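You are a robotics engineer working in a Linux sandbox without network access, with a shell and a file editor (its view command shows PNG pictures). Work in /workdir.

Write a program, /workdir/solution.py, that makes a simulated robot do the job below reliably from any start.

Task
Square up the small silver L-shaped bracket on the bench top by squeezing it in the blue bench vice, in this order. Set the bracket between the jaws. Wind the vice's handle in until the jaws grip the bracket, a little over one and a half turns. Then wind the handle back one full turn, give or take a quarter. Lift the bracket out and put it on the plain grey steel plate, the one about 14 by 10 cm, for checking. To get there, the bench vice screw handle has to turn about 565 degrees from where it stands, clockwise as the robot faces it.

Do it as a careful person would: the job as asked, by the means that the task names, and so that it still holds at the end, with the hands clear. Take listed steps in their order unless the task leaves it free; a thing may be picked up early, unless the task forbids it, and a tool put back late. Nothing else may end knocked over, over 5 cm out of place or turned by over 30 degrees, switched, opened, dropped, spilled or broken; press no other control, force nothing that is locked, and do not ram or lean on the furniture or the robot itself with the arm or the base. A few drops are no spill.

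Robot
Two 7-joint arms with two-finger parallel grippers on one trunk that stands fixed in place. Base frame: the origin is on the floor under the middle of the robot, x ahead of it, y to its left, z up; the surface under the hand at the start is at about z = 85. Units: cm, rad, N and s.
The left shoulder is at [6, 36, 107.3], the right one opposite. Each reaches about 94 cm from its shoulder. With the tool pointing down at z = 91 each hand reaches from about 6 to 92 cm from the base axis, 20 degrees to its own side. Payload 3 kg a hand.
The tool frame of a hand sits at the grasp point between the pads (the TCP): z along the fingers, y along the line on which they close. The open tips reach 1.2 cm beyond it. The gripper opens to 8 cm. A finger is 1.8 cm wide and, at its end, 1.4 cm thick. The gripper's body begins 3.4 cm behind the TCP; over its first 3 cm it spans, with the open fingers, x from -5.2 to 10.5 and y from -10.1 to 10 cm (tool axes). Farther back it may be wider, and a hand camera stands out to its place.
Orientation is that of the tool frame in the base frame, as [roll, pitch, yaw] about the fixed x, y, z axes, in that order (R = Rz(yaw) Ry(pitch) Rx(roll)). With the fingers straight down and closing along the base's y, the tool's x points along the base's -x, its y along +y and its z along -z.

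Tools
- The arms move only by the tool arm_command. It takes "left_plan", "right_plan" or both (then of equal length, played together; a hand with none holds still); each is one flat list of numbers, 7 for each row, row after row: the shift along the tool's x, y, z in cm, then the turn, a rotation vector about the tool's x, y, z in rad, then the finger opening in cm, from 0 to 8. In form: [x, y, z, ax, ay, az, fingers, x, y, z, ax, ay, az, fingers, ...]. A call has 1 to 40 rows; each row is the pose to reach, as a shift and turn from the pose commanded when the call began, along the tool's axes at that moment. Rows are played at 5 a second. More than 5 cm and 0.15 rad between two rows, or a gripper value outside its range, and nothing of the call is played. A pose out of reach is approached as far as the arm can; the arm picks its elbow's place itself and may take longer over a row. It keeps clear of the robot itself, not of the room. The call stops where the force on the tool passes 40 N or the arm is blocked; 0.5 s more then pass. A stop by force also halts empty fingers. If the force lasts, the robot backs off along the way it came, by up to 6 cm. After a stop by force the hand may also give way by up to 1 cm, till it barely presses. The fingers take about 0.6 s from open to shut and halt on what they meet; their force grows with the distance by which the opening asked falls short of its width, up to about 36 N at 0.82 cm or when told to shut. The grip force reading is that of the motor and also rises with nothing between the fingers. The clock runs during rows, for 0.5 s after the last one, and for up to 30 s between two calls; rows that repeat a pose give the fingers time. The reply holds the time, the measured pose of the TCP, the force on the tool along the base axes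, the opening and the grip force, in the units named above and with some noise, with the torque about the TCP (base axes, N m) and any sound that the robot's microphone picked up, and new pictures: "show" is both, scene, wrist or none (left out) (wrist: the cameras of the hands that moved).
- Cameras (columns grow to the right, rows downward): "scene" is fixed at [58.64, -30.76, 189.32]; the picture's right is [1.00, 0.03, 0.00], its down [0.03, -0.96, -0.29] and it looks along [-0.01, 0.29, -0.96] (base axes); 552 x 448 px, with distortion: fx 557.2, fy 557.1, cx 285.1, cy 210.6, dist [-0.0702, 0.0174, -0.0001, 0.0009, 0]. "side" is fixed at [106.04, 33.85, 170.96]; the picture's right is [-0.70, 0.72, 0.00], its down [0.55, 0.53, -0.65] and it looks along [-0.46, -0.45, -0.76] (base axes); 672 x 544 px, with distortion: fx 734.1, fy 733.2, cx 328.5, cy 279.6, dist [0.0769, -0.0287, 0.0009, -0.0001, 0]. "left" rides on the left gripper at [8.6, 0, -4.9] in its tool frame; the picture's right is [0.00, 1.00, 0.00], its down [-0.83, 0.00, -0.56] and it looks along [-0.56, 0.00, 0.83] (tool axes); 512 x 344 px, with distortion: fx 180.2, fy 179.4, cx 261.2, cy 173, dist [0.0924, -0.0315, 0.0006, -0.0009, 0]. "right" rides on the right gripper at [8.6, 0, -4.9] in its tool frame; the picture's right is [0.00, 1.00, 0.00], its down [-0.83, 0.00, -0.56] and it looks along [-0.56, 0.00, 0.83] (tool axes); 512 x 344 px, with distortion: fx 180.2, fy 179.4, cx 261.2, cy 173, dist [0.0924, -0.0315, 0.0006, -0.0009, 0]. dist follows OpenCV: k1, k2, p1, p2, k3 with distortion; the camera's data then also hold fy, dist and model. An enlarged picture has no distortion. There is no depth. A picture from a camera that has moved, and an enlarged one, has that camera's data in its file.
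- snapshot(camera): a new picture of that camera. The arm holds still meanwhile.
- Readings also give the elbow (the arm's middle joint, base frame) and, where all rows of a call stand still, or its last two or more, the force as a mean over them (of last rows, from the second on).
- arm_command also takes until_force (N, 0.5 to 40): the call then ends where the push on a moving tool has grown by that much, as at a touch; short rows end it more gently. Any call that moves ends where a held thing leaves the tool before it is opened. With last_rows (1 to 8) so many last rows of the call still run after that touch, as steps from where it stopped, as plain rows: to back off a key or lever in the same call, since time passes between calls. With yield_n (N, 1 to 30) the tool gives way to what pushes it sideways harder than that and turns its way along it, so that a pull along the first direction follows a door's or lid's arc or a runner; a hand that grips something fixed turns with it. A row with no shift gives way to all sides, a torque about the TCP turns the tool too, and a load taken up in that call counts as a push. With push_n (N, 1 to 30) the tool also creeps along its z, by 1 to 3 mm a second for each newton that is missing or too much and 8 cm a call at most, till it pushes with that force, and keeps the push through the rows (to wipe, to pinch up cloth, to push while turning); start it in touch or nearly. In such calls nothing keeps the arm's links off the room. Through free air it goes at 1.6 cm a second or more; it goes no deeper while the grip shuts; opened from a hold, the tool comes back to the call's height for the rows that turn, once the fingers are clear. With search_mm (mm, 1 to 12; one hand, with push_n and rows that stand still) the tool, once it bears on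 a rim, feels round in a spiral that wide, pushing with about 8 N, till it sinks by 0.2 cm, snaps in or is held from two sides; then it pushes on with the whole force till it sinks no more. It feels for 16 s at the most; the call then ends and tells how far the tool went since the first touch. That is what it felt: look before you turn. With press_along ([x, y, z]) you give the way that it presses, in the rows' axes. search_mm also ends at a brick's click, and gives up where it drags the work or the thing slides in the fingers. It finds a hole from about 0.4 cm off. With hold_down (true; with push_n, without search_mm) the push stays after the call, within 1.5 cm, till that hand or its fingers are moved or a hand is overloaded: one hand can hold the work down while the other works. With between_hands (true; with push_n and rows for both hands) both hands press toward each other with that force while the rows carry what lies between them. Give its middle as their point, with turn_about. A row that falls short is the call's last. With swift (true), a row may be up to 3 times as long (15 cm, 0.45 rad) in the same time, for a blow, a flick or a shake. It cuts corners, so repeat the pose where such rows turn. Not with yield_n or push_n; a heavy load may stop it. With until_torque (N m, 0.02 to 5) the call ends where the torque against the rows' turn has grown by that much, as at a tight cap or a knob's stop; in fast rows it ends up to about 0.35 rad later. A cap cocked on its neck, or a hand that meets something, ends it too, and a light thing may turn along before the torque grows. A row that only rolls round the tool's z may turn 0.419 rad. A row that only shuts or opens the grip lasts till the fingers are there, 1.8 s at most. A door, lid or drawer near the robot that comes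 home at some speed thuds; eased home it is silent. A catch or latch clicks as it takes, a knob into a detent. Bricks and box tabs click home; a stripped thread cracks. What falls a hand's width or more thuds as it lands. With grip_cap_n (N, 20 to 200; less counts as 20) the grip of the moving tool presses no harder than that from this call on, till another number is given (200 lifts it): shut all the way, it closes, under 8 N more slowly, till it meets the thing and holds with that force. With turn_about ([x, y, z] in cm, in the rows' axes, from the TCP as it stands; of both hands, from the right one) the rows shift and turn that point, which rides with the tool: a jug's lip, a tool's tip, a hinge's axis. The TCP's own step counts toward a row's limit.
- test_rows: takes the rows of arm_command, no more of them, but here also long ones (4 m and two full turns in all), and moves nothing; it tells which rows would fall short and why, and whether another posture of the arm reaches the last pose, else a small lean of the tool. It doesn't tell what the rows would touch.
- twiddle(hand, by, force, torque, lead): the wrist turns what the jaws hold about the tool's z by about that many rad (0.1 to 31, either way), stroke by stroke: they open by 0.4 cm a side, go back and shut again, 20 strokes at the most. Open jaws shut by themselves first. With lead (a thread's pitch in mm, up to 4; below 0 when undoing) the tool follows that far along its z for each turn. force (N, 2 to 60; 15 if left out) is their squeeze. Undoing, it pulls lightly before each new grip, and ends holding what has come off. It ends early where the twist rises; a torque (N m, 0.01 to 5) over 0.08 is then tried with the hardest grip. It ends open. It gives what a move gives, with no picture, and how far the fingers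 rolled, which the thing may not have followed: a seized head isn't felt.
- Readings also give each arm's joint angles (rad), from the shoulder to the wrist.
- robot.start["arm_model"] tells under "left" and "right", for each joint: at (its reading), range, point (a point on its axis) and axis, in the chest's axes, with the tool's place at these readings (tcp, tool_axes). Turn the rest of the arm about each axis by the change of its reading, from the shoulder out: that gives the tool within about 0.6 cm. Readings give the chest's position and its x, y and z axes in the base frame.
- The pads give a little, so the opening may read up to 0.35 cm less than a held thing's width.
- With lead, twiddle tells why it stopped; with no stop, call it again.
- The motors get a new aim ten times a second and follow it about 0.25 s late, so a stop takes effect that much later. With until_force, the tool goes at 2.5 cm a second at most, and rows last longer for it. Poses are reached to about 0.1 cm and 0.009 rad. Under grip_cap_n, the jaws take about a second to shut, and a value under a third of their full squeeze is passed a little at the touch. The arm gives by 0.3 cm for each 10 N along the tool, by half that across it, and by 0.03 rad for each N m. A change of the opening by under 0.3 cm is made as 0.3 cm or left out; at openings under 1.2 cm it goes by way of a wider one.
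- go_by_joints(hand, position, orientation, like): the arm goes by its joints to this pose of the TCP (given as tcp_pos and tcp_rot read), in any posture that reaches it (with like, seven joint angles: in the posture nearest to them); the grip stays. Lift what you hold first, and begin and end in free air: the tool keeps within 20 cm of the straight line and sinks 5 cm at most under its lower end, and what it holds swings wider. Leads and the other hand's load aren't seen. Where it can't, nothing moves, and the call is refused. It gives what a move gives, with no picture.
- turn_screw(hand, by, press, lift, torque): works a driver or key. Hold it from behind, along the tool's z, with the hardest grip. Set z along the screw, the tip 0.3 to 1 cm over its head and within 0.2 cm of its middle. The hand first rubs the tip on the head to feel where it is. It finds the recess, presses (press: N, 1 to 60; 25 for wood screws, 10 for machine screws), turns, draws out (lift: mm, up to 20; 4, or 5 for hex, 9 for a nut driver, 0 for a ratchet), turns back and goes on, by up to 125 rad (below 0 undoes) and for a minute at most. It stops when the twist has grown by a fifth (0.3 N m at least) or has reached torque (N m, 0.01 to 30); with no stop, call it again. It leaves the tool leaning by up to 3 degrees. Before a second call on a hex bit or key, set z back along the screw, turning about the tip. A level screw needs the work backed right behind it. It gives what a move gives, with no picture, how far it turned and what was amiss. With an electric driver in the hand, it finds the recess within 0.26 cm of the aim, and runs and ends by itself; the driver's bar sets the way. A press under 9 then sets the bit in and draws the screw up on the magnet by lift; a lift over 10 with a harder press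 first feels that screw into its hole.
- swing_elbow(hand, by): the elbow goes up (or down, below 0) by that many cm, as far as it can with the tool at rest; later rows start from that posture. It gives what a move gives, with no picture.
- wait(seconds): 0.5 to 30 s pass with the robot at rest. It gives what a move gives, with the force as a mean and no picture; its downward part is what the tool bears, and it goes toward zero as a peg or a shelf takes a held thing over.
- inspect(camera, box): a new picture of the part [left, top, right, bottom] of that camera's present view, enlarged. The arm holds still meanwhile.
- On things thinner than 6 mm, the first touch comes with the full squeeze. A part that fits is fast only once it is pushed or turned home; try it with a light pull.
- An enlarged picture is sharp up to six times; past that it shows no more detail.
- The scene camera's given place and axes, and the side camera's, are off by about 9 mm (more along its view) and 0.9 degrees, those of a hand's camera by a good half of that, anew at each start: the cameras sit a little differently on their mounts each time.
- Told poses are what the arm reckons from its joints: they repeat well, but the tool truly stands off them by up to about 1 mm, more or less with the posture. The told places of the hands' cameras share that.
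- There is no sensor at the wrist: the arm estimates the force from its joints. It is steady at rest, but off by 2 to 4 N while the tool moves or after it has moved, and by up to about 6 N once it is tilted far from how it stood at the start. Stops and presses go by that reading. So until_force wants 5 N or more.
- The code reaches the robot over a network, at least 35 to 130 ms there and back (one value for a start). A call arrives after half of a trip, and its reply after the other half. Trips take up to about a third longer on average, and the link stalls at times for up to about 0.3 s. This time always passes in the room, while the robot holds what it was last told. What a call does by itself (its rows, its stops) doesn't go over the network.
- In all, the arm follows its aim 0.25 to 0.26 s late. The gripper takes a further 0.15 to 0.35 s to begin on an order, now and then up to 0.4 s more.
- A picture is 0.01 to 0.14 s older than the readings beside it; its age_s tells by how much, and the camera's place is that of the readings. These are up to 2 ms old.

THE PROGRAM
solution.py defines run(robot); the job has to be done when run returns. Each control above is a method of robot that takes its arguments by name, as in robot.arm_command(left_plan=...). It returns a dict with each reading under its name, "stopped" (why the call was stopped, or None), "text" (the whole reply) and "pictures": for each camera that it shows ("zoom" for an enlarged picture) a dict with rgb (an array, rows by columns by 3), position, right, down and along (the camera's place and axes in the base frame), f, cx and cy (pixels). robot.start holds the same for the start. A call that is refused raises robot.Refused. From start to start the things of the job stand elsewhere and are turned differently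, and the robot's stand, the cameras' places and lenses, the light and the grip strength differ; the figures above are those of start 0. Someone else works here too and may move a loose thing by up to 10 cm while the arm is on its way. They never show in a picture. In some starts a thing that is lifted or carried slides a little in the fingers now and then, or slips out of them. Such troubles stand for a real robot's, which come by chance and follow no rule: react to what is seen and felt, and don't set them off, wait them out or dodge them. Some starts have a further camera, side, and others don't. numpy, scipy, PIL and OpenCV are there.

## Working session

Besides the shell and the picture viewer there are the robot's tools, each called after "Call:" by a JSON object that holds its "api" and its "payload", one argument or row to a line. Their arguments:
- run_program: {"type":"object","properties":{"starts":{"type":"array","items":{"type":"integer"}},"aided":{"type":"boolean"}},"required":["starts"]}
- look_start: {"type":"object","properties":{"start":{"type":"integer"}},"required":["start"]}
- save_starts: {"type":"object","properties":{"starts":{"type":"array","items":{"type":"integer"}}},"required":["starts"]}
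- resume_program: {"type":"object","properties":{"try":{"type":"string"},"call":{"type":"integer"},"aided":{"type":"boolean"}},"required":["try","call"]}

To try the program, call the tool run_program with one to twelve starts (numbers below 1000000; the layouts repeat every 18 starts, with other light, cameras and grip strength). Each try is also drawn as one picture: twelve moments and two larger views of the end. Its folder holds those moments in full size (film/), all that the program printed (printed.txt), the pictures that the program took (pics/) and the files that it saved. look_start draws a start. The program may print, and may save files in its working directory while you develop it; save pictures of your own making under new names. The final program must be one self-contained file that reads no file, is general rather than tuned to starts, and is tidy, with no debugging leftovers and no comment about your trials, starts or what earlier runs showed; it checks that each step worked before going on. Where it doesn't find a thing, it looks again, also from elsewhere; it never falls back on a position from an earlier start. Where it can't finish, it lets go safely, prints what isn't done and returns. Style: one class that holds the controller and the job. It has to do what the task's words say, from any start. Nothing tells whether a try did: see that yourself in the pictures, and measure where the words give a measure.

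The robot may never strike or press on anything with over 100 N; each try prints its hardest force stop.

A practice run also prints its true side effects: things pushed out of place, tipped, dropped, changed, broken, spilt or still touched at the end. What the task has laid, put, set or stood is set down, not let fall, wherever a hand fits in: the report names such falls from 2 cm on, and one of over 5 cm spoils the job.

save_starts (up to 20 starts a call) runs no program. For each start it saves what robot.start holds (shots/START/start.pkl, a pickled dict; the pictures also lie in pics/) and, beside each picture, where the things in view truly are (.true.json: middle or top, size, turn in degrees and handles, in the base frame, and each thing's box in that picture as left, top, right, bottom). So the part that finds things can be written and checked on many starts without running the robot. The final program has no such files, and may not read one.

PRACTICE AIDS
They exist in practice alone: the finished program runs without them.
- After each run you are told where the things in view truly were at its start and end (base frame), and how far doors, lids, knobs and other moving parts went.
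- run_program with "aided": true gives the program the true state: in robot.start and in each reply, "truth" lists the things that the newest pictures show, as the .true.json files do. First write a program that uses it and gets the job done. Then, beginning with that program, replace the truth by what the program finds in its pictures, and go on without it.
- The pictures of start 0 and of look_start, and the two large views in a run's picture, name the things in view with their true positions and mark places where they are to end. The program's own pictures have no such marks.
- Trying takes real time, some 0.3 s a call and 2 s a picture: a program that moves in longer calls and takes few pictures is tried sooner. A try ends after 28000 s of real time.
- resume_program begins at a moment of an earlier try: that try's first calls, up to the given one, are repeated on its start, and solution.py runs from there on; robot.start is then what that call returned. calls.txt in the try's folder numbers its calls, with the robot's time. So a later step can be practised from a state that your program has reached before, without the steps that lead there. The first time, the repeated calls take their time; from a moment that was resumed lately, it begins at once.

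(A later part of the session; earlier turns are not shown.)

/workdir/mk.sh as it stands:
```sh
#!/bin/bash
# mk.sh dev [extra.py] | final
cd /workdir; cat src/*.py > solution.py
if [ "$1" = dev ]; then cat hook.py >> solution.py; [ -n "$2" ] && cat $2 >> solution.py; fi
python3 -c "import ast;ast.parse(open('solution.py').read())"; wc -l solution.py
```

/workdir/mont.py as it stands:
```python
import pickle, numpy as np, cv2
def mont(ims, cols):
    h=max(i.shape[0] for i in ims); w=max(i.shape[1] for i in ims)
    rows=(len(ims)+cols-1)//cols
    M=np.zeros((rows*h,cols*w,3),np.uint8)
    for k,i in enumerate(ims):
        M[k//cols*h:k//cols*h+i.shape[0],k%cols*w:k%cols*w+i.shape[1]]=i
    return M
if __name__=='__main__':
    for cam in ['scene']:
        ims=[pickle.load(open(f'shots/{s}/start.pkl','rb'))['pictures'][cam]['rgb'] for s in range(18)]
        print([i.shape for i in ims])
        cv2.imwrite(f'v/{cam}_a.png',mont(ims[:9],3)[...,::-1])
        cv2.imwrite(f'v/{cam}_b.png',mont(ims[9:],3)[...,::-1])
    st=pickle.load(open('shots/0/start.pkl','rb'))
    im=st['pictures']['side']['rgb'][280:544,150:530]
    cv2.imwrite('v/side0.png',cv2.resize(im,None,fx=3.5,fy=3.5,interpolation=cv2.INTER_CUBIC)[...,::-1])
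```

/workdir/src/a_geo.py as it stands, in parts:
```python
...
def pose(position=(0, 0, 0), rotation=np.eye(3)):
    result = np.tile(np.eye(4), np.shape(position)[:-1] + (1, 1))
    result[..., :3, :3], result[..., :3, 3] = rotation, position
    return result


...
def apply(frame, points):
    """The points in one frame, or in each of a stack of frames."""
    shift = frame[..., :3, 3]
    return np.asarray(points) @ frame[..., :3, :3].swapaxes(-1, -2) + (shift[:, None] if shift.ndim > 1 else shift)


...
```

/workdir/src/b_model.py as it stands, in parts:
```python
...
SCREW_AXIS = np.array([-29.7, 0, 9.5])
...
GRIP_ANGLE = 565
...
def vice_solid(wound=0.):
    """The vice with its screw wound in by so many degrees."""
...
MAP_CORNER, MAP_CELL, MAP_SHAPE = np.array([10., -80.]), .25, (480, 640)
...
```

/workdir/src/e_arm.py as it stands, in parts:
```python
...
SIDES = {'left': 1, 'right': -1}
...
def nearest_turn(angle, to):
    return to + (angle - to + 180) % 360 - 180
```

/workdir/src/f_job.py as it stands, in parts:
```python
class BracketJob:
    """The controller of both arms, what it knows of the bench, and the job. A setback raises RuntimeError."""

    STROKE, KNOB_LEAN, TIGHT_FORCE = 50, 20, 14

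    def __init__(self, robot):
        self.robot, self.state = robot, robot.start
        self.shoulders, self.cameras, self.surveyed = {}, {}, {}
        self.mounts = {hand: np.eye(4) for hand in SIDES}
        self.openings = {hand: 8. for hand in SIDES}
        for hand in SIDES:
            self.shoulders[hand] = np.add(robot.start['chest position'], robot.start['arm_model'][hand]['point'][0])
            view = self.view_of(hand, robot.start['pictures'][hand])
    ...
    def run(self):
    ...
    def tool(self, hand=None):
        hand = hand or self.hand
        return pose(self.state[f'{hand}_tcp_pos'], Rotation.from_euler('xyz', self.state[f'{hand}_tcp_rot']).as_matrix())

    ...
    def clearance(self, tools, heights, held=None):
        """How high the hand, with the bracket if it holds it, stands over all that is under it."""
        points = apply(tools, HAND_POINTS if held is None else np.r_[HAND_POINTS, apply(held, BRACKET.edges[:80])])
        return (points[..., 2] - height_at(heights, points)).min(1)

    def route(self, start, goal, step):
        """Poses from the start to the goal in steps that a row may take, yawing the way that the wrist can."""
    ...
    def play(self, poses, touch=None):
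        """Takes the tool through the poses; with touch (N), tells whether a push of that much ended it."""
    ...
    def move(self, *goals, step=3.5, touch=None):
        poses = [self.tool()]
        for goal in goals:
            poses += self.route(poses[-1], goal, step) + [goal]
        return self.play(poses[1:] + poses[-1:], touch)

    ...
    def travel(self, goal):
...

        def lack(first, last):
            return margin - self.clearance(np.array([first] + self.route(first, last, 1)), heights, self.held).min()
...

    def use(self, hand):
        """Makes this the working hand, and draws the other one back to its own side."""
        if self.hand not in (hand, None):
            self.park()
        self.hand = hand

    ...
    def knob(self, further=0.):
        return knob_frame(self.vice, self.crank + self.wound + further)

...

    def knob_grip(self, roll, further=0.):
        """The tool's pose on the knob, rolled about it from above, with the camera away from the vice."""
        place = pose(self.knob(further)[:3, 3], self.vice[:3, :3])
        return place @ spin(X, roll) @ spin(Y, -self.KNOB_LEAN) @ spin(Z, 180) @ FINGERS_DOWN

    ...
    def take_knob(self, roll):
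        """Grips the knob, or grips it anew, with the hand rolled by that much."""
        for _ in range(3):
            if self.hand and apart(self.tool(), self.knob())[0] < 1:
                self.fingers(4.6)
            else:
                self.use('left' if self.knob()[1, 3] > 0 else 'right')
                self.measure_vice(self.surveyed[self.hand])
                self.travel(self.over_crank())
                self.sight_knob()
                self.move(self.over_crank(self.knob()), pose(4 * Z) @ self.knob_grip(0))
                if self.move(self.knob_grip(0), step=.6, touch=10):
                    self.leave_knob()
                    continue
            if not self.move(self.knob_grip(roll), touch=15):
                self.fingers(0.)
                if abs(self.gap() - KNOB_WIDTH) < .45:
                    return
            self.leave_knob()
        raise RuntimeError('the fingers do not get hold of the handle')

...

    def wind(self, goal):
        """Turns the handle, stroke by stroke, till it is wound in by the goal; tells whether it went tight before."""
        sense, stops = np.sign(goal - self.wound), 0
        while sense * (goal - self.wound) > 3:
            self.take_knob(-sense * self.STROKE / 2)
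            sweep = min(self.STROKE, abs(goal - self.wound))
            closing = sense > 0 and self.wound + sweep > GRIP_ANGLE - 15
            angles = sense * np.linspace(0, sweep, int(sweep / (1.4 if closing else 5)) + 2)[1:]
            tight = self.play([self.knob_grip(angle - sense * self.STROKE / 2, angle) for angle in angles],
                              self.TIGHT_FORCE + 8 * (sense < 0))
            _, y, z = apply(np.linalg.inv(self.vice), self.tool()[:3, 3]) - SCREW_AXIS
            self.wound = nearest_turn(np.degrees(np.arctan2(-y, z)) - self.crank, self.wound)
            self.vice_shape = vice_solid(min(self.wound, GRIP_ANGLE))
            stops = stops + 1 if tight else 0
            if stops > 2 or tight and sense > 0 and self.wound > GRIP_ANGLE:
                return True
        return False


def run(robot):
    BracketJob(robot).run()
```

Call:
{"api": "run_program", "payload": {
  "starts": [1,7,5,8],
  "aided": true
}}

```text
start 1: the program ran to its end; ended at 385 s after 259 calls; force stops 0; side effects: none; picture: runs/010_start1/film.png
truly, at the start (base frame, cm): rough bracket middle [85.0, -11.0, 87.0], turned 90.0 degrees; bench vice top [79.7, 10.0, 95.3], turned -90.0 degrees; bench vice screw handle middle [56.9, 10.0, 97.3], turned to -0.0 degrees (shut 0.0, open 360.0); bright steel plate middle [84.0, -26.0, 85.6], turned -180.0 degrees; sanding block middle [65.0, -40.0, 86.5], turned 90.0 degrees; bench vice jaw middle [74.4, 10.0, 94.7], slid to -0.0 (shut 1.1, open -5.0); rusty shaft middle [80.0, -43.0, 86.1], turned 90.0 degrees
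truly, at the end (base frame, cm): rough bracket middle [84.0, -25.9, 88.2], turned 90.0 degrees; bench vice top [79.7, 10.0, 95.3], turned -90.0 degrees; bench vice screw handle middle [56.9, 11.6, 92.2], turned to 214.8 degrees (shut 0.0, open 360.0); bright steel plate middle [84.0, -26.0, 85.6], turned -180.0 degrees; sanding block middle [65.0, -40.0, 86.5], turned 90.0 degrees; bench vice jaw middle [74.6, 10.0, 94.7], slid to 0.24 (shut 1.1, open -5.0); rusty shaft middle [80.0, -43.0, 86.1], turned 90.0 degrees
truly, parts that move: bench vice screw handle turns from 0 (shut) to 360 (open) degrees: -0 at the start, -1.4 to 575.4 on the way, 214.8 at the end; bench vice jaw slides from 11 (shut) to -50 (open) mm: -0 at the start, -0 to 6.4 on the way, 2.4 at the end; ultrasonic bath timer dial turns from 0 (shut) to 60 (open) degrees: 0 at the start, 0 to 0 on the way, 0 at the end; ultrasonic bath start button slides from 0 (shut) to 4 (open) mm: -0 at the start, -0 to -0 on the way, -0 at the end; ultrasonic bath lid turns from 0 (shut) to 105 (open) degrees: -0 at the start, -0 to -0 on the way, -0 at the end
On the way to the plate: the arm cannot go that way; trying again.
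The bracket was squeezed in the vice and lies on the plate.

start 7: the program ran to its end; ended at 490 s after 311 calls; force stops 0; side effects: none; picture: runs/010_start7/film.png
truly, at the start (base frame, cm): rough bracket middle [90.0, -6.0, 87.0], turned 90.0 degrees; bench vice top [84.7, 15.0, 95.3], turned -90.0 degrees; bench vice screw handle middle [61.9, 15.0, 97.3], turned to -0.0 degrees (shut 0.0, open 360.0); bright steel plate middle [89.0, -21.0, 85.6], turned -180.0 degrees; sanding block middle [70.0, -35.0, 86.5], turned 90.0 degrees; rusty shaft middle [85.0, -38.0, 86.1], turned 90.0 degrees
truly, at the end (base frame, cm): rough bracket middle [89.2, -20.9, 88.2], turned 89.0 degrees; bench vice top [84.7, 15.0, 95.3], turned -90.0 degrees; bench vice screw handle middle [61.9, 16.7, 92.2], turned to 216.9 degrees (shut 0.0, open 360.0); bright steel plate middle [89.0, -21.0, 85.6], turned -180.0 degrees; sanding block middle [70.0, -35.0, 86.5], turned 90.0 degrees; bench vice jaw middle [79.6, 15.0, 94.7], slid to 0.24 (shut 1.1, open -5.0); rusty shaft middle [85.0, -38.0, 86.1], turned 90.0 degrees
truly, parts that move: bench vice screw handle turns from 0 (shut) to 360 (open) degrees: -0 at the start, -2 to 576 on the way, 216.9 at the end; bench vice jaw slides from 11 (shut) to -50 (open) mm: -0 at the start, -0 to 6.4 on the way, 2.4 at the end; ultrasonic bath timer dial turns from 0 (shut) to 60 (open) degrees: 0 at the start, 0 to 0 on the way, 0 at the end; ultrasonic bath start button slides from 0 (shut) to 4 (open) mm: -0 at the start, -0 to -0 on the way, -0 at the end; ultrasonic bath lid turns from 0 (shut) to 105 (open) degrees: -0 at the start, -0 to -0 on the way, -0 at the end
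On the way to the vice: the arm cannot go that way; trying again.
The bracket was squeezed in the vice and lies on the plate.

start 5: the program ran to its end; ended at 408 s after 284 calls; force stops 0; side effects: none; picture: runs/010_start5/film.png
truly, at the start (base frame, cm): rough bracket middle [80.0, -16.0, 87.0], turned 90.0 degrees; bench vice top [74.7, 5.0, 95.3], turned -90.0 degrees; bench vice screw handle middle [51.9, 5.0, 97.3], turned to -0.0 degrees (shut 0.0, open 360.0); bright steel plate middle [79.0, -31.0, 85.6], turned -180.0 degrees; bench vice jaw middle [69.4, 5.0, 94.7], slid to -0.0 (shut 1.1, open -5.0); sanding block middle [60.0, -45.0, 86.5], turned 90.0 degrees; rusty shaft middle [75.0, -48.0, 86.1], turned 90.0 degrees; rusty flange middle [93.0, -19.0, 86.2], turned 90.0 degrees; oily gear middle [92.0, -42.5, 86.2], turned 99.0 degrees
truly, at the end (base frame, cm): rough bracket middle [79.1, -31.0, 88.2], turned 90.0 degrees; bench vice top [74.7, 5.0, 95.3], turned -90.0 degrees; bench vice screw handle middle [51.9, 6.6, 92.2], turned to 214.8 degrees (shut 0.0, open 360.0); bright steel plate middle [79.0, -31.0, 85.6], turned -180.0 degrees; sanding block middle [60.0, -45.0, 86.5], turned 90.0 degrees; rusty shaft middle [75.0, -48.0, 86.1], turned 90.0 degrees; bench vice jaw middle [69.6, 5.0, 94.7], slid to 0.24 (shut 1.1, open -5.0)
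truly, parts that move: bench vice screw handle turns from 0 (shut) to 360 (open) degrees: -0 at the start, -0 to 574.8 on the way, 214.8 at the end; bench vice jaw slides from 11 (shut) to -50 (open) mm: -0 at the start, -0 to 6.4 on the way, 2.4 at the end; ultrasonic bath timer dial turns from 0 (shut) to 60 (open) degrees: 0 at the start, 0 to 0 on the way, 0 at the end; ultrasonic bath start button slides from 0 (shut) to 4 (open) mm: -0 at the start, -0 to -0 on the way, -0 at the end; ultrasonic bath lid turns from 0 (shut) to 105 (open) degrees: -0 at the start, -0 to -0 on the way, -0 at the end
On the way to the vice: it slipped out of the fingers; trying again.
On the way to the vice: it slipped out of the fingers; trying again.
The bracket was squeezed in the vice and lies on the plate.

start 8: the program ran to its end; ended at 454 s after 271 calls; force stops 0; side effects: none; picture: runs/010_start8/film.png
truly, at the start (base frame, cm): rough bracket middle [80.0, -6.0, 87.0], turned 90.0 degrees; bench vice top [74.7, 15.0, 95.3], turned -90.0 degrees; bench vice screw handle middle [51.9, 15.0, 97.3], turned to -0.0 degrees (shut 0.0, open 360.0); bright steel plate middle [79.0, -21.0, 85.6], turned -180.0 degrees; bench vice jaw middle [69.4, 15.0, 94.7], slid to -0.0 (shut 1.1, open -5.0); sanding block middle [60.0, -35.0, 86.5], turned 90.0 degrees
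truly, at the end (base frame, cm): rough bracket middle [79.1, -20.9, 88.2], turned 90.0 degrees; bench vice top [74.7, 15.0, 95.3], turned -90.0 degrees; bench vice screw handle middle [51.9, 16.2, 91.9], turned to 204.8 degrees (shut 0.0, open 360.0); bright steel plate middle [79.0, -21.0, 85.6], turned -180.0 degrees; sanding block middle [60.0, -35.0, 86.5], turned 90.0 degrees; bench vice jaw middle [69.6, 15.0, 94.7], slid to 0.23 (shut 1.1, open -5.0); rusty shaft middle [75.0, -38.0, 86.1], turned 90.0 degrees; oilstone middle [75.0, -57.0, 86.0], turned 86.0 degrees
truly, parts that move: bench vice screw handle turns from 0 (shut) to 360 (open) degrees: -0 at the start, -1.1 to 565.2 on the way, 204.8 at the end; bench vice jaw slides from 11 (shut) to -50 (open) mm: -0 at the start, -0 to 6.3 on the way, 2.3 at the end; ultrasonic bath timer dial turns from 0 (shut) to 60 (open) degrees: 0 at the start, 0 to 0 on the way, 0 at the end; ultrasonic bath start button slides from 0 (shut) to 4 (open) mm: -0 at the start, -0 to -0 on the way, -0 at the end; ultrasonic bath lid turns from 0 (shut) to 105 (open) degrees: -0 at the start, -0 to -0 on the way, -0 at the end
On the way to the vice: the arm cannot go that way; trying again.
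The bracket was squeezed in the vice and lies on the plate.
```

```bash
cd /workdir; for s in 1 7 8; do echo == $s; grep -B5 -A8 "  test " runs/010_start$s/log.txt | cut -c1-230; done; echo; awk '/> wind 625/{f=1} /< wind/{print; exit} f' runs/010_start8/log.txt | grep -v "n3 " | cut -c1-150
```

```text
== 1
> pick plate
< choose ('right', np.int64(41), '[ 83.87 -26.02  88.15] [0.  0.  0.6]', True) cpu0
    c214 t316 l n12 [54.07, 37.04, 116.02] F [-0.3, 0.5, -0.3] gap 7.97 [ 0.  -0.3 -0.   2.1 -0.   1.3 -3.3] 
    c215 t321 joints [53.99, 37.02, 115.95] [-0.  -0.3  0.   2.1  0.   1.3 -0. ] None
    c217 t326 r n21 [70.56, -5.19, 115.93] F [-1.2, -0.3, 1.3] gap 8.0 [ 0.2  0.3  0.3  1.5 -0.3  1.  -1.5] 
    test right hand would fall short: row 9, 10 (row 9: the arm is stretched; short by 1.1 cm and 0.052 rad; another posture of the arm reaches the last pose)
< X pick the arm cannot go that way
> let_go
    c219 t327 r n3 [70.57, -5.24, 115.85] F [-0.6, 0.2, 0.9] gap 8.0 [ 0.2  0.3  0.3  1.5 -0.3  1.  -1.5] 
    c220 t328 r n3 [70.57, -5.24, 115.85] F [-0.7, 0.3, 1.0] gap 8.0 [ 0.2  0.3  0.3  1.5 -0.3  1.  -1.5] 
    c222 t331 r n13 [54.03, -37.07, 115.94] F [-0.6, 1.8, 0.7] gap 8.0 [-0.1 -0.3  0.1  2.1  0.   1.3 -2.2] 
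    c223 t335 joints [54.03, -36.96, 115.94] [-0.2 -0.3  0.1  2.1  0.   1.3 -0. ] None
> find_bracket
> examine 
== 7
> pick vice
< choose ('left', np.int64(43), '[84.67 14.83 97.17] [ 0.   0.  -0.1]', True) cpu0
    c68 t94 r n14 [53.91, -37.09, 115.83] F [-0.2, 0.2, 0.7] gap 8.0 [-0.4 -0.3  0.3  2.1  0.1  1.3 -3.4] 
    c69 t99 joints [54.0, -36.98, 115.92] [-0.1 -0.3  0.1  2.1  0.   1.3 -0. ] None
    c71 t104 l n21 [69.91, 7.9, 115.95] F [-1.4, 0.8, 0.1] gap 8.0 [ 0.2  0.3  0.3  1.5 -0.2  1.1 -1.6] 
    test left hand would fall short: row 9, 10 (row 9: the arm is stretched; short by 0.5 cm and 0.035 rad; another posture of the arm reaches the last pose)
< X pick the arm cannot go that way
> let_go
    c73 t105 l n3 [69.9, 7.9, 115.98] F [-0.8, 0.7, -0.3] gap 8.0 [ 0.2  0.3  0.3  1.5 -0.2  1.1 -1.6] 
    c74 t106 l n3 [69.91, 7.9, 115.97] F [-0.8, 0.7, -0.2] gap 8.0 [ 0.2  0.3  0.3  1.5 -0.2  1.1 -1.6] 
    c76 t110 l n12 [54.03, 36.97, 115.9] F [-0.4, -1.2, 0.1] gap 8.0 [-0.1 -0.3  0.1  2.1  0.   1.3 -2.2] 
    c77 t113 joints [54.01, 37.01, 115.92] [-0.2 -0.3  0.1  2.1  0.   1.3 -0.1] None
> find_bracket
> examine 
== 8
> pick vice
< choose ('left', np.int64(43), '[74.65 14.81 97.27] [ 0.   0.  -0.1]', True) cpu0
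    c46 t69 r n14 [54.01, -37.04, 116.02] F [0.4, 1.0, -0.3] gap 8.0 [-0.4 -0.3  0.4  2.1  0.1  1.3 -3.4] 
    c47 t75 joints [54.0, -37.06, 116.02] [-0.1 -0.3  0.1  2.1  0.   1.3 -0. ] None
    c49 t79 l n20 [70.25, 8.38, 116.14] F [-1.0, 1.8, -1.7] gap 8.0 [ 0.5  0.3 -0.   1.5 -0.1  1.1 -1.6] 
    test left hand would fall short: row 9, 10 (row 9: the arm is stretched; short by 1.3 cm and 0.087 rad; another posture of the arm reaches the last pose)
< X pick the arm cannot go that way
> let_go
    c51 t81 l n3 [70.21, 8.36, 116.1] F [-0.6, 1.5, -1.4] gap 8.0 [ 0.5  0.3 -0.   1.5 -0.1  1.1 -1.6] 
    c52 t82 l n3 [70.22, 8.36, 116.1] F [-0.7, 2.0, -1.8] gap 8.0 [ 0.5  0.3 -0.   1.5 -0.1  1.1 -1.6] 
    c54 t85 l n12 [53.86, 36.92, 116.04] F [0.9, -0.5, 0.5] gap 8.0 [ 0.3 -0.3 -0.3  2.1 -0.1  1.3 -2.1] 
    c55 t89 joints [53.97, 36.97, 116.1] [ 0.2 -0.3 -0.2  2.1 -0.1  1.3  0. ] None
> find_bracket
> examine 

> wind 625
    c92 t151 r n18 [54.27, -37.04, 115.98] F [0.4, 0.8, -1.3] gap 8.0 [-0.3 -0.3  0.2  2.1  0.1  1.3 -3.6] 
    c93 t156 joints [53.98, -37.03, 116.0] [-0.1 -0.3  0.1  2.1  0.   1.3 -0. ] None
< measure_vice [77.01 14.97 85.02] [0. 0. 0.] cpu0
    c95 t159 l n10 [47.32, 14.94, 106.07] F [-0.5, 1.0, 0.4] gap 8.0 [ 0.3 -0.4  0.2  2.6 -0.2  0.6  0.6] 
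< measure_crank (np.float64(-2.0), np.float64(0.0), 0.0) cpu0
    c98 t161 l n5 [47.23, 15.12, 104.01] F [-0.2, 0.2, -0.3] gap 8.0 [ 0.3 -0.4  0.2  2.6 -0.2  0.6  0.6] 
    c100 t164 l n9g [47.33, 15.2, 99.99] F [-0.4, 0.1, 0.7] gap 8.0 [ 0.3 -0.3  0.2  2.7 -0.3  0.4  0.7] 
    c102 t166 l n6g [47.28, 15.18, 100.0] F [0.8, -0.2, -0.5] gap 8.0 [ 0.8 -0.3 -0.3  2.8  0.6  0.2  0. ] 
    c105 t171 l n11g [47.35, 10.93, 98.24] F [-2.0, 5.3, 0.7] gap 2.12 [ 0.2 -0.   0.5  2.4 -0.7  0.9  1.1] 
    c108 t175 l n10g [47.26, 10.85, 98.18] F [-1.1, 0.4, -0.8] gap 4.62 [ 0.9 -0.2 -0.3  2.7  0.8  0.1 -0. ] 
    c111 t180 l n11g [47.26, 9.54, 94.02] F [-5.0, 6.9, 4.2] gap 2.14 [ 0.4  0.1  0.4  2.4 -0.8  0.9  1.2] 
    c114 t185 l n10g [47.35, 9.45, 93.88] F [0.8, 0.6, -1.9] gap 4.64 [ 0.5 -0.   0.2  2.6  1.3  0.1 -0.5] 
    c117 t190 l n11g [47.37, 11.71, 89.97] F [0.2, -3.0, -0.3] gap 2.1 [ 0.5  0.1  0.2  2.4 -0.9  0.8  1.3] 
    c120 t195 l n10g [47.25, 11.82, 90.15] F [0.3, 0.8, -1.7] gap 4.6 [-0.7  0.2  1.1  2.8 -0.3 -0.2  0.7] 
    c123 t198 l n11g [47.26, 12.16, 89.9] F [-2.8, 5.3, 2.0] gap 2.14 [-0.6  0.2  1.1  2.7 -0.2 -0.2  0.6] stopped in row 2 (left hand): the force on 
    c125 t202 l n3g [47.4, 11.98, 89.79] F [0.5, 1.0, -1.2] gap 4.64 [-0.7  0.2  1.1  2.8 -0.2 -0.2  0.6] 
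    c128 t206 l n11g [47.39, 16.77, 89.16] F [1.6, -0.9, -1.2] gap 2.12 [ 0.7  0.1 -0.2  2.5 -0.9  0.7  1.3] 
    c131 t212 l n10g [47.31, 16.75, 89.29] F [-0.2, 0.5, -2.3] gap 4.62 [-0.9  0.3  1.   2.8 -0.7 -0.2  0.9] 
    c134 t217 l n11g [47.32, 20.08, 92.42] F [3.8, 0.3, -7.3] gap 2.16 [-1.5  0.1  2.   2.6 -1.   0.8  1.2] 
    c137 t222 l n10g [47.24, 20.01, 92.52] F [0.0, 1.0, -1.7] gap 4.56 [-1.5  0.5  1.5  2.7 -1.2  0.   1.2] 
    c140 t227 l n11g [47.21, 19.87, 97.05] F [-1.1, 6.0, -5.9] gap 2.12 [-1.6  0.3  2.2  2.6 -1.   1.   1.2] 
    c143 t231 l n10g [47.43, 19.7, 97.17] F [0.8, 1.3, -1.4] gap 4.6 [-1.7  0.7  1.7  2.7 -1.1  0.3  1.1] 
    c146 t236 l n11g [47.43, 16.11, 99.86] F [7.5, 4.4, -3.6] gap 2.12 [-1.6  0.3  2.2  2.5 -0.9  1.   1.2] 
    c149 t241 l n10g [47.14, 16.18, 99.92] F [1.8, 1.4, -0.2] gap 4.62 [-1.6  0.7  1.9  2.7 -1.   0.3  1.2] 
    c152 t245 l n11g [47.14, 11.62, 98.94] F [-6.4, 4.9, 2.9] gap 2.12 [-1.4  0.1  2.1  2.4 -0.8  1.   1.2] 
    c155 t250 l n10g [47.41, 11.64, 98.82] F [-0.3, 1.7, -2.0] gap 4.62 [-1.5  0.5  1.8  2.7 -1.   0.2  1.2] 
    c158 t255 l n11g [47.42, 9.52, 94.82] F [2.9, 5.3, 1.0] gap 2.1 [-1.2 -0.1  1.9  2.4 -0.6  0.8  1.1] 
    c161 t259 l n10g [47.32, 9.51, 94.75] F [1.5, -0.6, -1.7] gap 4.6 [-1.1  0.3  1.5  2.7 -0.8 -0.   1.2] 
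    c164 t264 l n11g [47.3, 11.18, 90.55] F [-2.4, 2.5, 0.8] gap 2.14 [-0.4  0.3  1.1  2.4 -1.1  1.   1.4] 
    c167 t268 l n10g [47.35, 11.11, 90.53] F [0.9, 0.7, -1.0] gap 4.64 [-0.4  0.2  0.7  2.6 -1.4 -0.2  1.7] 
    c170 t273 l n11g [47.3, 15.61, 88.95] F [-1.6, -4.1, -4.1] gap 2.16 [-0.5  0.2  1.1  2.5 -1.1  0.8  1.4] 
    c173 t278 l n10g [47.35, 15.54, 89.19] F [-0.7, -1.0, -1.4] gap 4.64 [-0.3  0.2  0.4  2.6 -1.2 -0.3  1.5] 
    c176 t284 l n36g [47.33, 17.29, 89.64] F [-2.4, 4.4, 2.8] gap 2.1 [-1.   0.1  1.3  2.7 -1.   0.1  1.2] stopped in row 16 (left hand): the force on
< wind (True, np.float64(567.5465213195996)) cpu1
```

View /workdir/runs/010_start8/film.png

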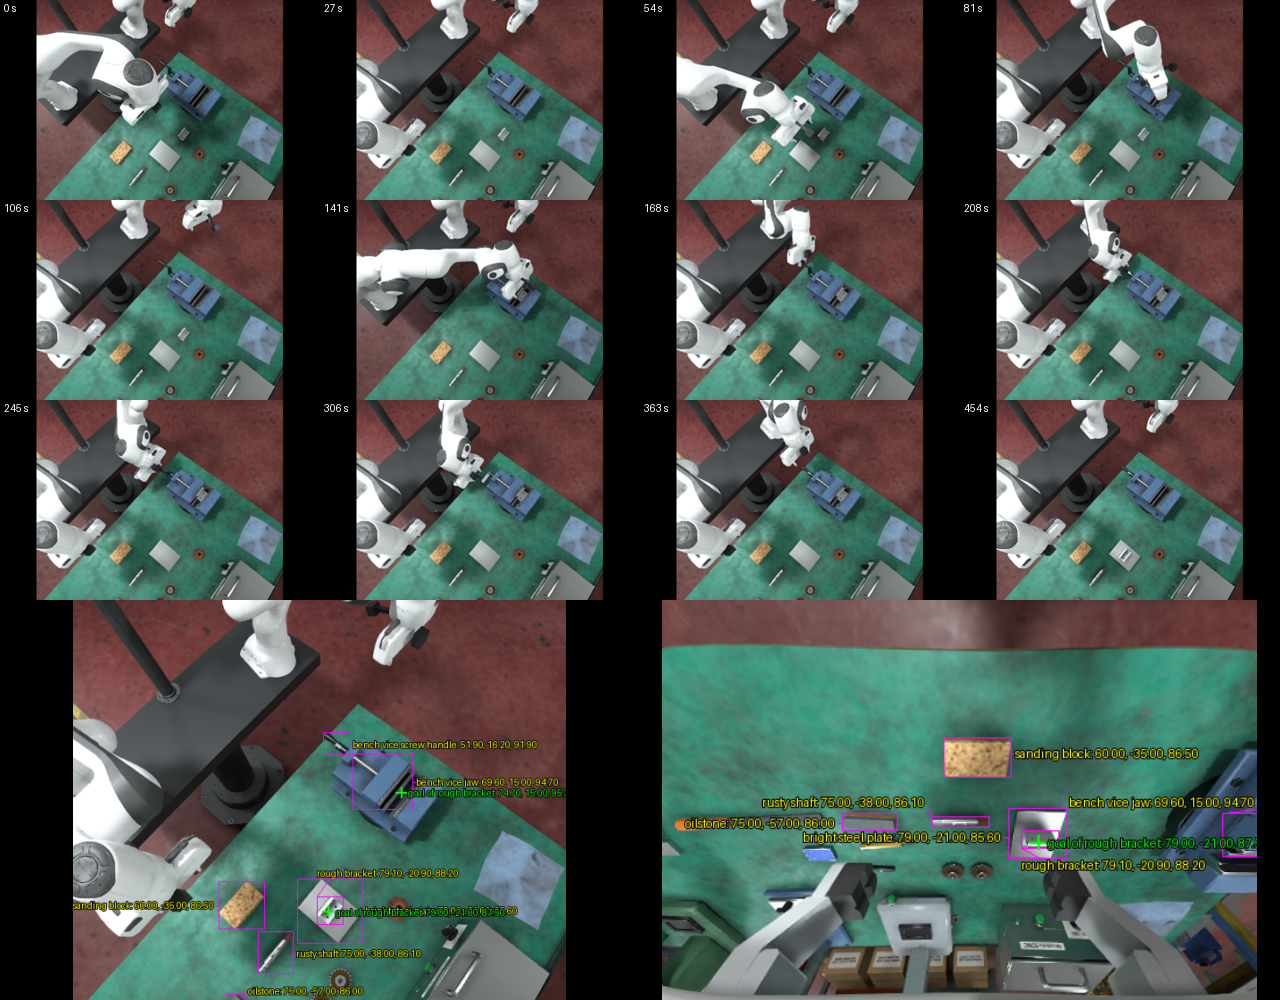

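```bash
cd /workdir; cat > t12.py <<'EOF'
from dev import *
for s in (1,5,7,8):
    D=pickle.load(open(f'runs/010_start{s}/views.pkl','rb')); b=D['bare']; v=D['views'][-1]['vice']
    j=int((v[1,3]-MAP_CORNER[1])/MAP_CELL)
    print(s,v[:3,3],[MAP_CORNER[0]+MAP_CELL*np.flatnonzero(b[:,j+d])[0] for d in (-60,-30,30,60)])
EOF
python3 t12.py; for s in 1 5 7; do echo == $s; awk '/> wind 625/{f=1} /> leave_knob/{exit} f' runs/010_start$s/log.txt | grep "stopped" | cut -c1-150;  awk '/> wind 625/{f=1} /> leave_knob/{exit} f' runs/010_start$s/log.txt | grep "n10g" | awk '{print $(NF-2),$(NF-1)}' | tr '\n' ';'; done; awk '/> bring vice/{f=1} /> wind/{exit} f' runs/010_start5/log.txt | grep -v "polish br 1 \[13" | cut -c1-200
```

```text
1 [82.03  9.93 84.95] [np.float64(50.0), np.float64(50.25), np.float64(50.0), np.float64(50.25)]
5 [77.08  4.87 84.99] [np.float64(44.75), np.float64(45.5), np.float64(45.25), np.float64(45.25)]
7 [87.03 15.01 84.99] [np.float64(55.25), np.float64(55.0), np.float64(55.25), np.float64(55.25)]
8 [77.01 14.97 85.02] [np.float64(45.25), np.float64(44.75), np.float64(45.25), np.float64(45.25)]
== 1
    c105 t146 l n11g [52.36, 11.99, 89.38] F [-0.2, 0.1, 4.8] gap 2.15 [-0.2  0.2  0.7  2.6 -0.  -0.1  0.5] stopped in row 3 (left hand): the force on
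    c152 t222 l n36g [52.14, 13.19, 90.07] F [-1.9, -1.7, -0.9] gap 2.13 [ 0.7  0.1 -0.2  2.4 -0.8  0.4  1.1] stopped in row 28 (left hand): the force
0.2 -0.;0.1 -0.;-0.3 -0.1;-0.2 -0.2;1.3 0.2;1. 0.2;0.8 0.2;0.8 0.2;0.5 0.;-0.1 -0.1;-0.1 -0.2;-0.7 0.7;-0.7 0.8;-0.6 0.9;1. 1.;0.9 1.;-0.8 0.8;-0.7 0.7;== 5
    c147 t196 l n11g [47.42, 10.33, 93.24] F [1.3, 1.9, -0.6] gap 2.11 [-0.1 -0.   0.7  2.7  0.   0.1  0.6] stopped in row 4 (left hand): the force on
    c189 t265 l n36g [47.24, 8.05, 90.04] F [0.2, -0.3, -1.9] gap 2.11 [-0.   0.1  0.6  2.5 -0.9  0.4  1.3] stopped in row 23 (left hand): the force o
0.6 0.1;-0.1 1.;-0.8 -0.2;-0.8 -0.3;1.5 0.1;1.1 0.2;0.2 0.;0.7 0.1;-0.5 -0.;-1.1 -0.1;-1. -0.3;-0.9 0.9;-0.9 1.;-0.8 1.1;-0.7 1.1;-0.7 1.;-0.8 0.9;-0.8 0.8;== 7
    c162 t249 l n11g [57.27, 13.13, 99.39] F [-3.5, -0.6, -1.1] gap 2.11 [ 0.4  0.1  0.1  2.2 -0.7  0.8  0.9] stopped in row 11 (left hand): the force
    c192 t299 l n35g [57.3, 18.31, 90.34] F [0.7, -2.7, -3.4] gap 2.13 [-0.1  0.2  0.5  2.5  0.5  0.1 -0.1] stopped in row 9 (left hand): the force on
0.8 0.2;0.7 0.1;0.2 -0.1;0.5 -0.1;1.2 0.2;1. 0.3;0.9 0.3;0.8 0.2;0.3 -0.;0.2 -0.1;1. 0.1;0.6 1.;0.7 1.;0.8 1.;-0.7 0.9;-0.7 0.8;-0.8 0.7;0.6 1.;> bring vice
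> find_bracket
    c38 t51 r n4 [74.95, -15.31, 108.55] F [0.6, 0.6, 0.2] gap 7.99 [-0.1  0.3  0.4  1.8 -0.5  0.6 -2.6] 
> examine 
    c41 t58 r n6 [69.18, -17.82, 97.57] F [0.7, 0.2, -0.9] gap 7.99 [-0.   0.3  0.3  2.1 -0.7  0.3 -2.4] 
    c43 t60 r n4 [75.06, -16.28, 96.56] F [-0.1, 0.7, -0.7] gap 7.99 [-0.   0.5  0.3  1.9 -0.7  0.3 -2.4] 
    polish br 1 [15, 14] 0.62 [ 79.98 -16.04  87.12] [-0.4  0.1 -0. ]
< examine (np.True_, '[ 79.98 -16.04  87.12] [ 0.  0. -0.]') cpu1
> pick vice
< choose ('right', np.int64(43), '[74.74  4.73 97.25] [ 0.  0. -0.]', True) cpu0
    c46 t62 r n9 [78.47, -16.05, 92.44] F [-0.2, -0.6, -0.2] gap 7.99 [-0.   0.7  0.3  1.6 -0.6  0.5 -2.5] 
    polish br 1 [16] 0.71 [ 79.96 -16.02  86.98] [0.  0.  0.1]
    c49 t66 r n12g [78.48, -15.98, 87.85] F [1.2, 0.1, -0.1] gap 7.99 [ 0.   0.7  0.3  1.6 -0.6  0.5 -2.4] 
    polish br 1 [17] 0.62 [ 79.97 -16.01  87.  ] [0.  0.  0.7]
    c51 t68 r n3 [78.47, -15.98, 87.86] F [1.1, -0.1, 0.4] gap 5.98 [ 0.   0.7  0.3  1.6 -0.6  0.5 -2.4] 
    polish br 1 [18] 0.60 [ 79.93 -16.06  86.94] [0.1 0.  0.3]
< pick [1.   0.09 1.41] [180.  -22.4   0.1] cpu1
> put vice
< choose ('right', np.int64(0), '[74.74  4.73 97.25] [ 0.  0. -0.]', True) cpu0
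    c54 t70 r n23 [78.4, -16.02, 96.66] F [0.6, 0.5, -0.3] gap 0.0 [-0.1  0.6  0.4  1.6 -0.5  0.6 -2.5] stopped in row 5 (right hand): the held thing left the tool; the commanded pose is now the measu
< X put it slipped out of the fingers
> let_go
    c56 t73 r n3 [78.41, -16.04, 96.64] F [0.8, 0.4, -0.2] gap 7.99 [-0.1  0.6  0.4  1.6 -0.5  0.6 -2.5] 
    c57 t74 r n3 [78.41, -16.04, 96.64] F [1.0, 0.4, -0.3] gap 7.99 [-0.1  0.6  0.4  1.6 -0.5  0.6 -2.5] 
> find_bracket
> examine 
    c59 t76 r n5 [69.08, -17.96, 97.53] F [1.4, 0.4, 0.6] gap 7.99 [-0.1  0.3  0.3  2.1 -0.7  0.3 -2.4] 
    TRUE rough bracket ([78.4, -16.1, 87.0], 78.0, 0)
    c61 t78 r n4 [74.8, -16.34, 96.51] F [1.8, 0.5, 0.6] gap 7.99 [-0.   0.5  0.3  1.9 -0.7  0.4 -2.4] 
    polish br 1 [20, 19] 0.70 [ 78.44 -16.17  86.98] [ -1.2  -0.5 -11.9]
< examine (np.True_, '[ 78.44 -16.17  86.98] [  0.    0.  -11.9]') cpu1
> pick vice
< choose ('right', np.int64(43), '[74.74  4.73 97.25] [ 0.  0. -0.]', True) cpu0
    c64 t81 r n11 [76.98, -15.86, 92.33] F [0.4, -0.2, 1.5] gap 7.99 [ 0.   0.6  0.3  1.7 -0.6  0.6 -2.2] 
    polish br 1 [21] 0.67 [ 78.39 -16.14  86.96] [  0.    0.  -11.7]
    c67 t84 r n12g [77.06, -15.81, 87.85] F [-0.1, -0.1, 1.1] gap 7.99 [ 0.1  0.7  0.2  1.7 -0.7  0.5 -2.2] 
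    polish br 1 [22] 0.57 [ 78.34 -16.08  86.92] [  0.    0.  -11.2]
    c69 t86 r n3 [76.98, -15.83, 87.86] F [-0.1, -0.1, 2.4] gap 5.98 [ 0.1  0.7  0.2  1.7 -0.7  0.5 -2.2] 
    TRUE rough bracket ([78.4, -16.2, 87.0], 78.0, 0)
    polish br 1 [23] 0.58 [ 78.31 -16.13  86.9 ] [  0.1  -0.1 -11.2]
< pick [0.89 0.02 1.41] [-179.7  -22.6   -0.4] cpu1
> put vice
< choose ('right', np.int64(0), '[74.74  4.73 97.25] [ 0.  0. -0.]', True) cpu0
    c72 t89 r n23 [76.77, -14.21, 101.38] F [-0.2, -0.2, -0.9] gap 0.41 [ 0.   0.5  0.4  1.6 -0.5  0.7 -2.3] stopped in row 9 (right hand): the held thing left the tool; the commanded pose is now the 
< X put it slipped out of the fingers
> let_go
    c74 t92 r n3 [76.77, -14.24, 101.38] F [-0.3, -0.3, -0.9] gap 7.99 [ 0.   0.5  0.4  1.6 -0.5  0.7 -2.3] 
    c75 t94 r n3 [76.77, -14.24, 101.39] F [0.1, -0.3, -1.0] gap 7.99 [ 0.   0.5  0.4  1.6 -0.5  0.7 -2.3] 
> find_bracket
> examine 
    c77 t96 r n6 [67.28, -16.66, 97.55] F [0.6, 0.0, -1.0] gap 7.99 [-0.1  0.3  0.3  2.2 -0.7  0.3 -2.3] 
    TRUE rough bracket ([73.7, -16.4, 87.0], 107.0, 0)
    c79 t97 r n4 [73.12, -14.86, 96.52] F [-0.9, 0.6, -0.5] gap 7.99 [-0.   0.4  0.3  1.9 -0.7  0.3 -2.4] 
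    polish br 1 [25, 24] 0.03 [ 77.37 -15.34  87.17] [ 3.2 -2.  -1.7]
    polish br 9 [25, 24] 0.76 [ 73.65 -16.46  87.07] [-0.3 -0.1 17.5]
< examine (np.True_, '[ 73.65 -16.46  87.07] [ 0.   0.  17.5]') cpu3
> pick vice
< choose ('right', np.int64(43), '[74.74  4.73 97.25] [ 0.  0. -0.]', True) cpu0
    c82 t103 r n10 [72.25, -16.94, 92.43] F [0.2, -0.3, -0.9] gap 7.99 [-0.2  0.5  0.5  1.9 -0.6  0.4 -2.8] 
    polish br 1 [26] 0.70 [ 73.63 -16.49  86.96] [ 0.   0.  17.6]
    c85 t106 r n12g [72.24, -16.91, 87.75] F [0.2, 0.1, 0.1] gap 7.99 [-0.2  0.6  0.4  1.9 -0.6  0.3 -2.7] 
    polish br 1 [27] 0.62 [ 73.63 -16.47  86.94] [ 0.   0.  17.7]
    c87 t109 r n3 [72.24, -16.91, 87.77] F [0.5, 0.5, 0.4] gap 5.98 [-0.2  0.6  0.4  1.9 -0.6  0.3 -2.7] 
    TRUE rough bracket ([73.7, -16.5, 87.0], 108.0, 0)
    polish br 1 [28] 0.64 [ 73.65 -16.53  86.94] [-0.  -0.1 18. ]
< pick [1.02 0.07 1.33] [179.9 -22.6  -0.1] cpu1
> put vice
< choose ('right', np.int64(0), '[74.74  4.73 97.25] [ 0.  0. -0.]', True) cpu0
    c90 t114 r n23 [73.36, 4.82, 100.37] F [-0.8, 0.7, -0.8] gap 5.98 [ 0.2  0.7  0.5  1.4 -0.7  0.9 -2.2] 
> check_hold
    TRUE rough bracket ([74.9, 4.8, 99.6], 90.0, 0)
    polish br 1 [29] 0.57 [74.96  4.75 99.66] [-1.1  4.4  1.1]
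    polish br 1 [29] 0.60 [74.82  4.73 99.53] [-0.1  0.6 -0.2]
< check_hold [1.02 0.07 1.33] [179.9 -22.6  -0.1] cpu0
< measure_vice [77.09  4.93 85.03] [ 0.   0.  -0.1] cpu0
< choose ('right', np.int64(0), '[74.74  4.79 97.28] [ 0.   0.  -0.1]', True) cpu0
    c92 t116 r n3 [73.22, 4.85, 100.52] F [-0.2, 0.3, -1.1] gap 5.98 [ 0.2  0.7  0.5  1.4 -0.7  0.9 -2.2] 
    c94 t119 r n15g [73.28, 4.91, 98.1] F [-1.3, -0.7, -1.8] gap 5.98 [ 0.3  0.7  0.4  1.4 -0.7  0.8 -2.2] stopped in row 14 (right hand): the force on the tool changed by as much as was asked; the co
    c95 t121 r n3 [73.28, 4.91, 98.1] F [-1.1, -1.1, -2.0] gap 7.99 [ 0.3  0.7  0.4  1.4 -0.7  0.8 -2.2] 
    c97 t123 r n6 [73.27, 4.9, 103.08] F [0.0, 0.2, 0.8] gap 7.99 [ 0.2  0.7  0.5  1.3 -0.6  0.9 -2.2] 
> find_bracket
> examine 
    c99 t125 r n11 [64.86, 0.12, 107.8] F [0.5, 0.8, 0.0] gap 7.99 [-0.   0.3  0.6  1.9 -0.5  0.5 -2.5] 
    TRUE rough bracket ([74.9, 4.9, 97.3], 90.0, 0)
    c101 t127 r n4 [69.99, 3.2, 106.83] F [1.4, -0.1, -0.2] gap 7.99 [ 0.1  0.5  0.6  1.7 -0.6  0.6 -2.5] 
    polish br 1 [31, 30] 0.79 [74.83  4.71 97.43] [0.7 0.2 0.1]
< examine (np.True_, '[74.83  4.71 97.43] [0.  0.  0.1]') cpu1
< arrived True cpu0
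```

```bash
cd /workdir; python3 - <<'EOF'
p='src/f_job.py'; s=open(p).read()
old=s[s.index("        def lack(first, last):"):s.index("    def use(self, hand):")]
new='''        for level in min(start[2, 3], goal[2, 3]) + np.arange(0, 40, .5):
            first, last = (pose(max(level - end[2, 3], 0) * Z) @ end for end in (start, goal))
            if self.clearance(np.array([first] + self.route(first, last, 1)), heights, self.held).min() > margin:
                break
        self.move(first, last, goal, step=step)

'''
s=s.replace("\n"+old,new)
old=s[s.index("    def wind(self, goal):"):s.index("def run(robot):")]
new='''    def wind(self, goal):
        """Turns the handle, stroke by stroke, till it is wound in by the goal; tells whether it went tight before.

        The hand rolls with the knob. Near the grip the strokes are short and slow, so as to feel it.
        """
        sense, stopped_at = np.sign(goal - self.wound), []
        while sense * (goal - self.wound) > 3:
            closing = sense > 0 and self.wound > GRIP_ANGLE - 50
            sweep = min(25 if closing else 40, abs(goal - self.wound))
            roll = SIDES[self.crank_hand()] * (self.MOST_ROLL - sweep / 2) - sense * sweep / 2
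            self.take_knob(roll)
            angles = sense * np.linspace(0, sweep, int(sweep / (1.4 if closing else 5)) + 2)[1:]
            stopped = self.play([self.knob_grip(roll + angle, angle) for angle in angles], 14 if closing else 22)
            _, y, z = apply(np.linalg.inv(self.vice), self.tool()[:3, 3]) - SCREW_AXIS
            self.wound = nearest_turn(np.degrees(np.arctan2(-y, z)) - self.crank, self.wound)
            self.vice_shape = vice_solid(min(self.wound, GRIP_ANGLE))
            stopped_at = stopped_at + [self.wound] if stopped else []
            tries = 2 if closing else 4
            if len(stopped_at) >= tries and abs(self.wound - stopped_at[-tries]) < 5:
                return True
        return False


'''
s=s.replace(old,new)
s=s.replace("    STROKE, KNOB_LEAN, TIGHT_FORCE = 50, 20, 14\n","    KNOB_LEAN, MOST_ROLL = 20, 28\n")
s=s.replace("self.use('left' if self.knob()[1, 3] > 0 else 'right')","self.use(self.crank_hand())")
s=s.replace('''    def knob_grip(self, roll''','''    def crank_hand(self):
        return 'left' if apply(self.vice, SCREW_AXIS)[1] > 0 else 'right'

    def knob_grip(self, roll''')
open(p,'w').write(s)
EOF
sed -n '/def travel/,/def use/p' src/f_job.py; ./mk.sh dev
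```

```text
    def travel(self, goal):
        """Goes to the pose, over whatever stands in between."""
        start, heights = self.tool(), self.heights(bracket=self.held is None)
        margin, step = (3., 3.5) if self.held is None else (2., 2.)
        for level in min(start[2, 3], goal[2, 3]) + np.arange(0, 40, .5):
            first, last = (pose(max(level - end[2, 3], 0) * Z) @ end for end in (start, goal))
            if self.clearance(np.array([first] + self.route(first, last, 1)), heights, self.held).min() > margin:
                break
        self.move(first, last, goal, step=step)

    def use(self, hand):
1145 solution.py
```

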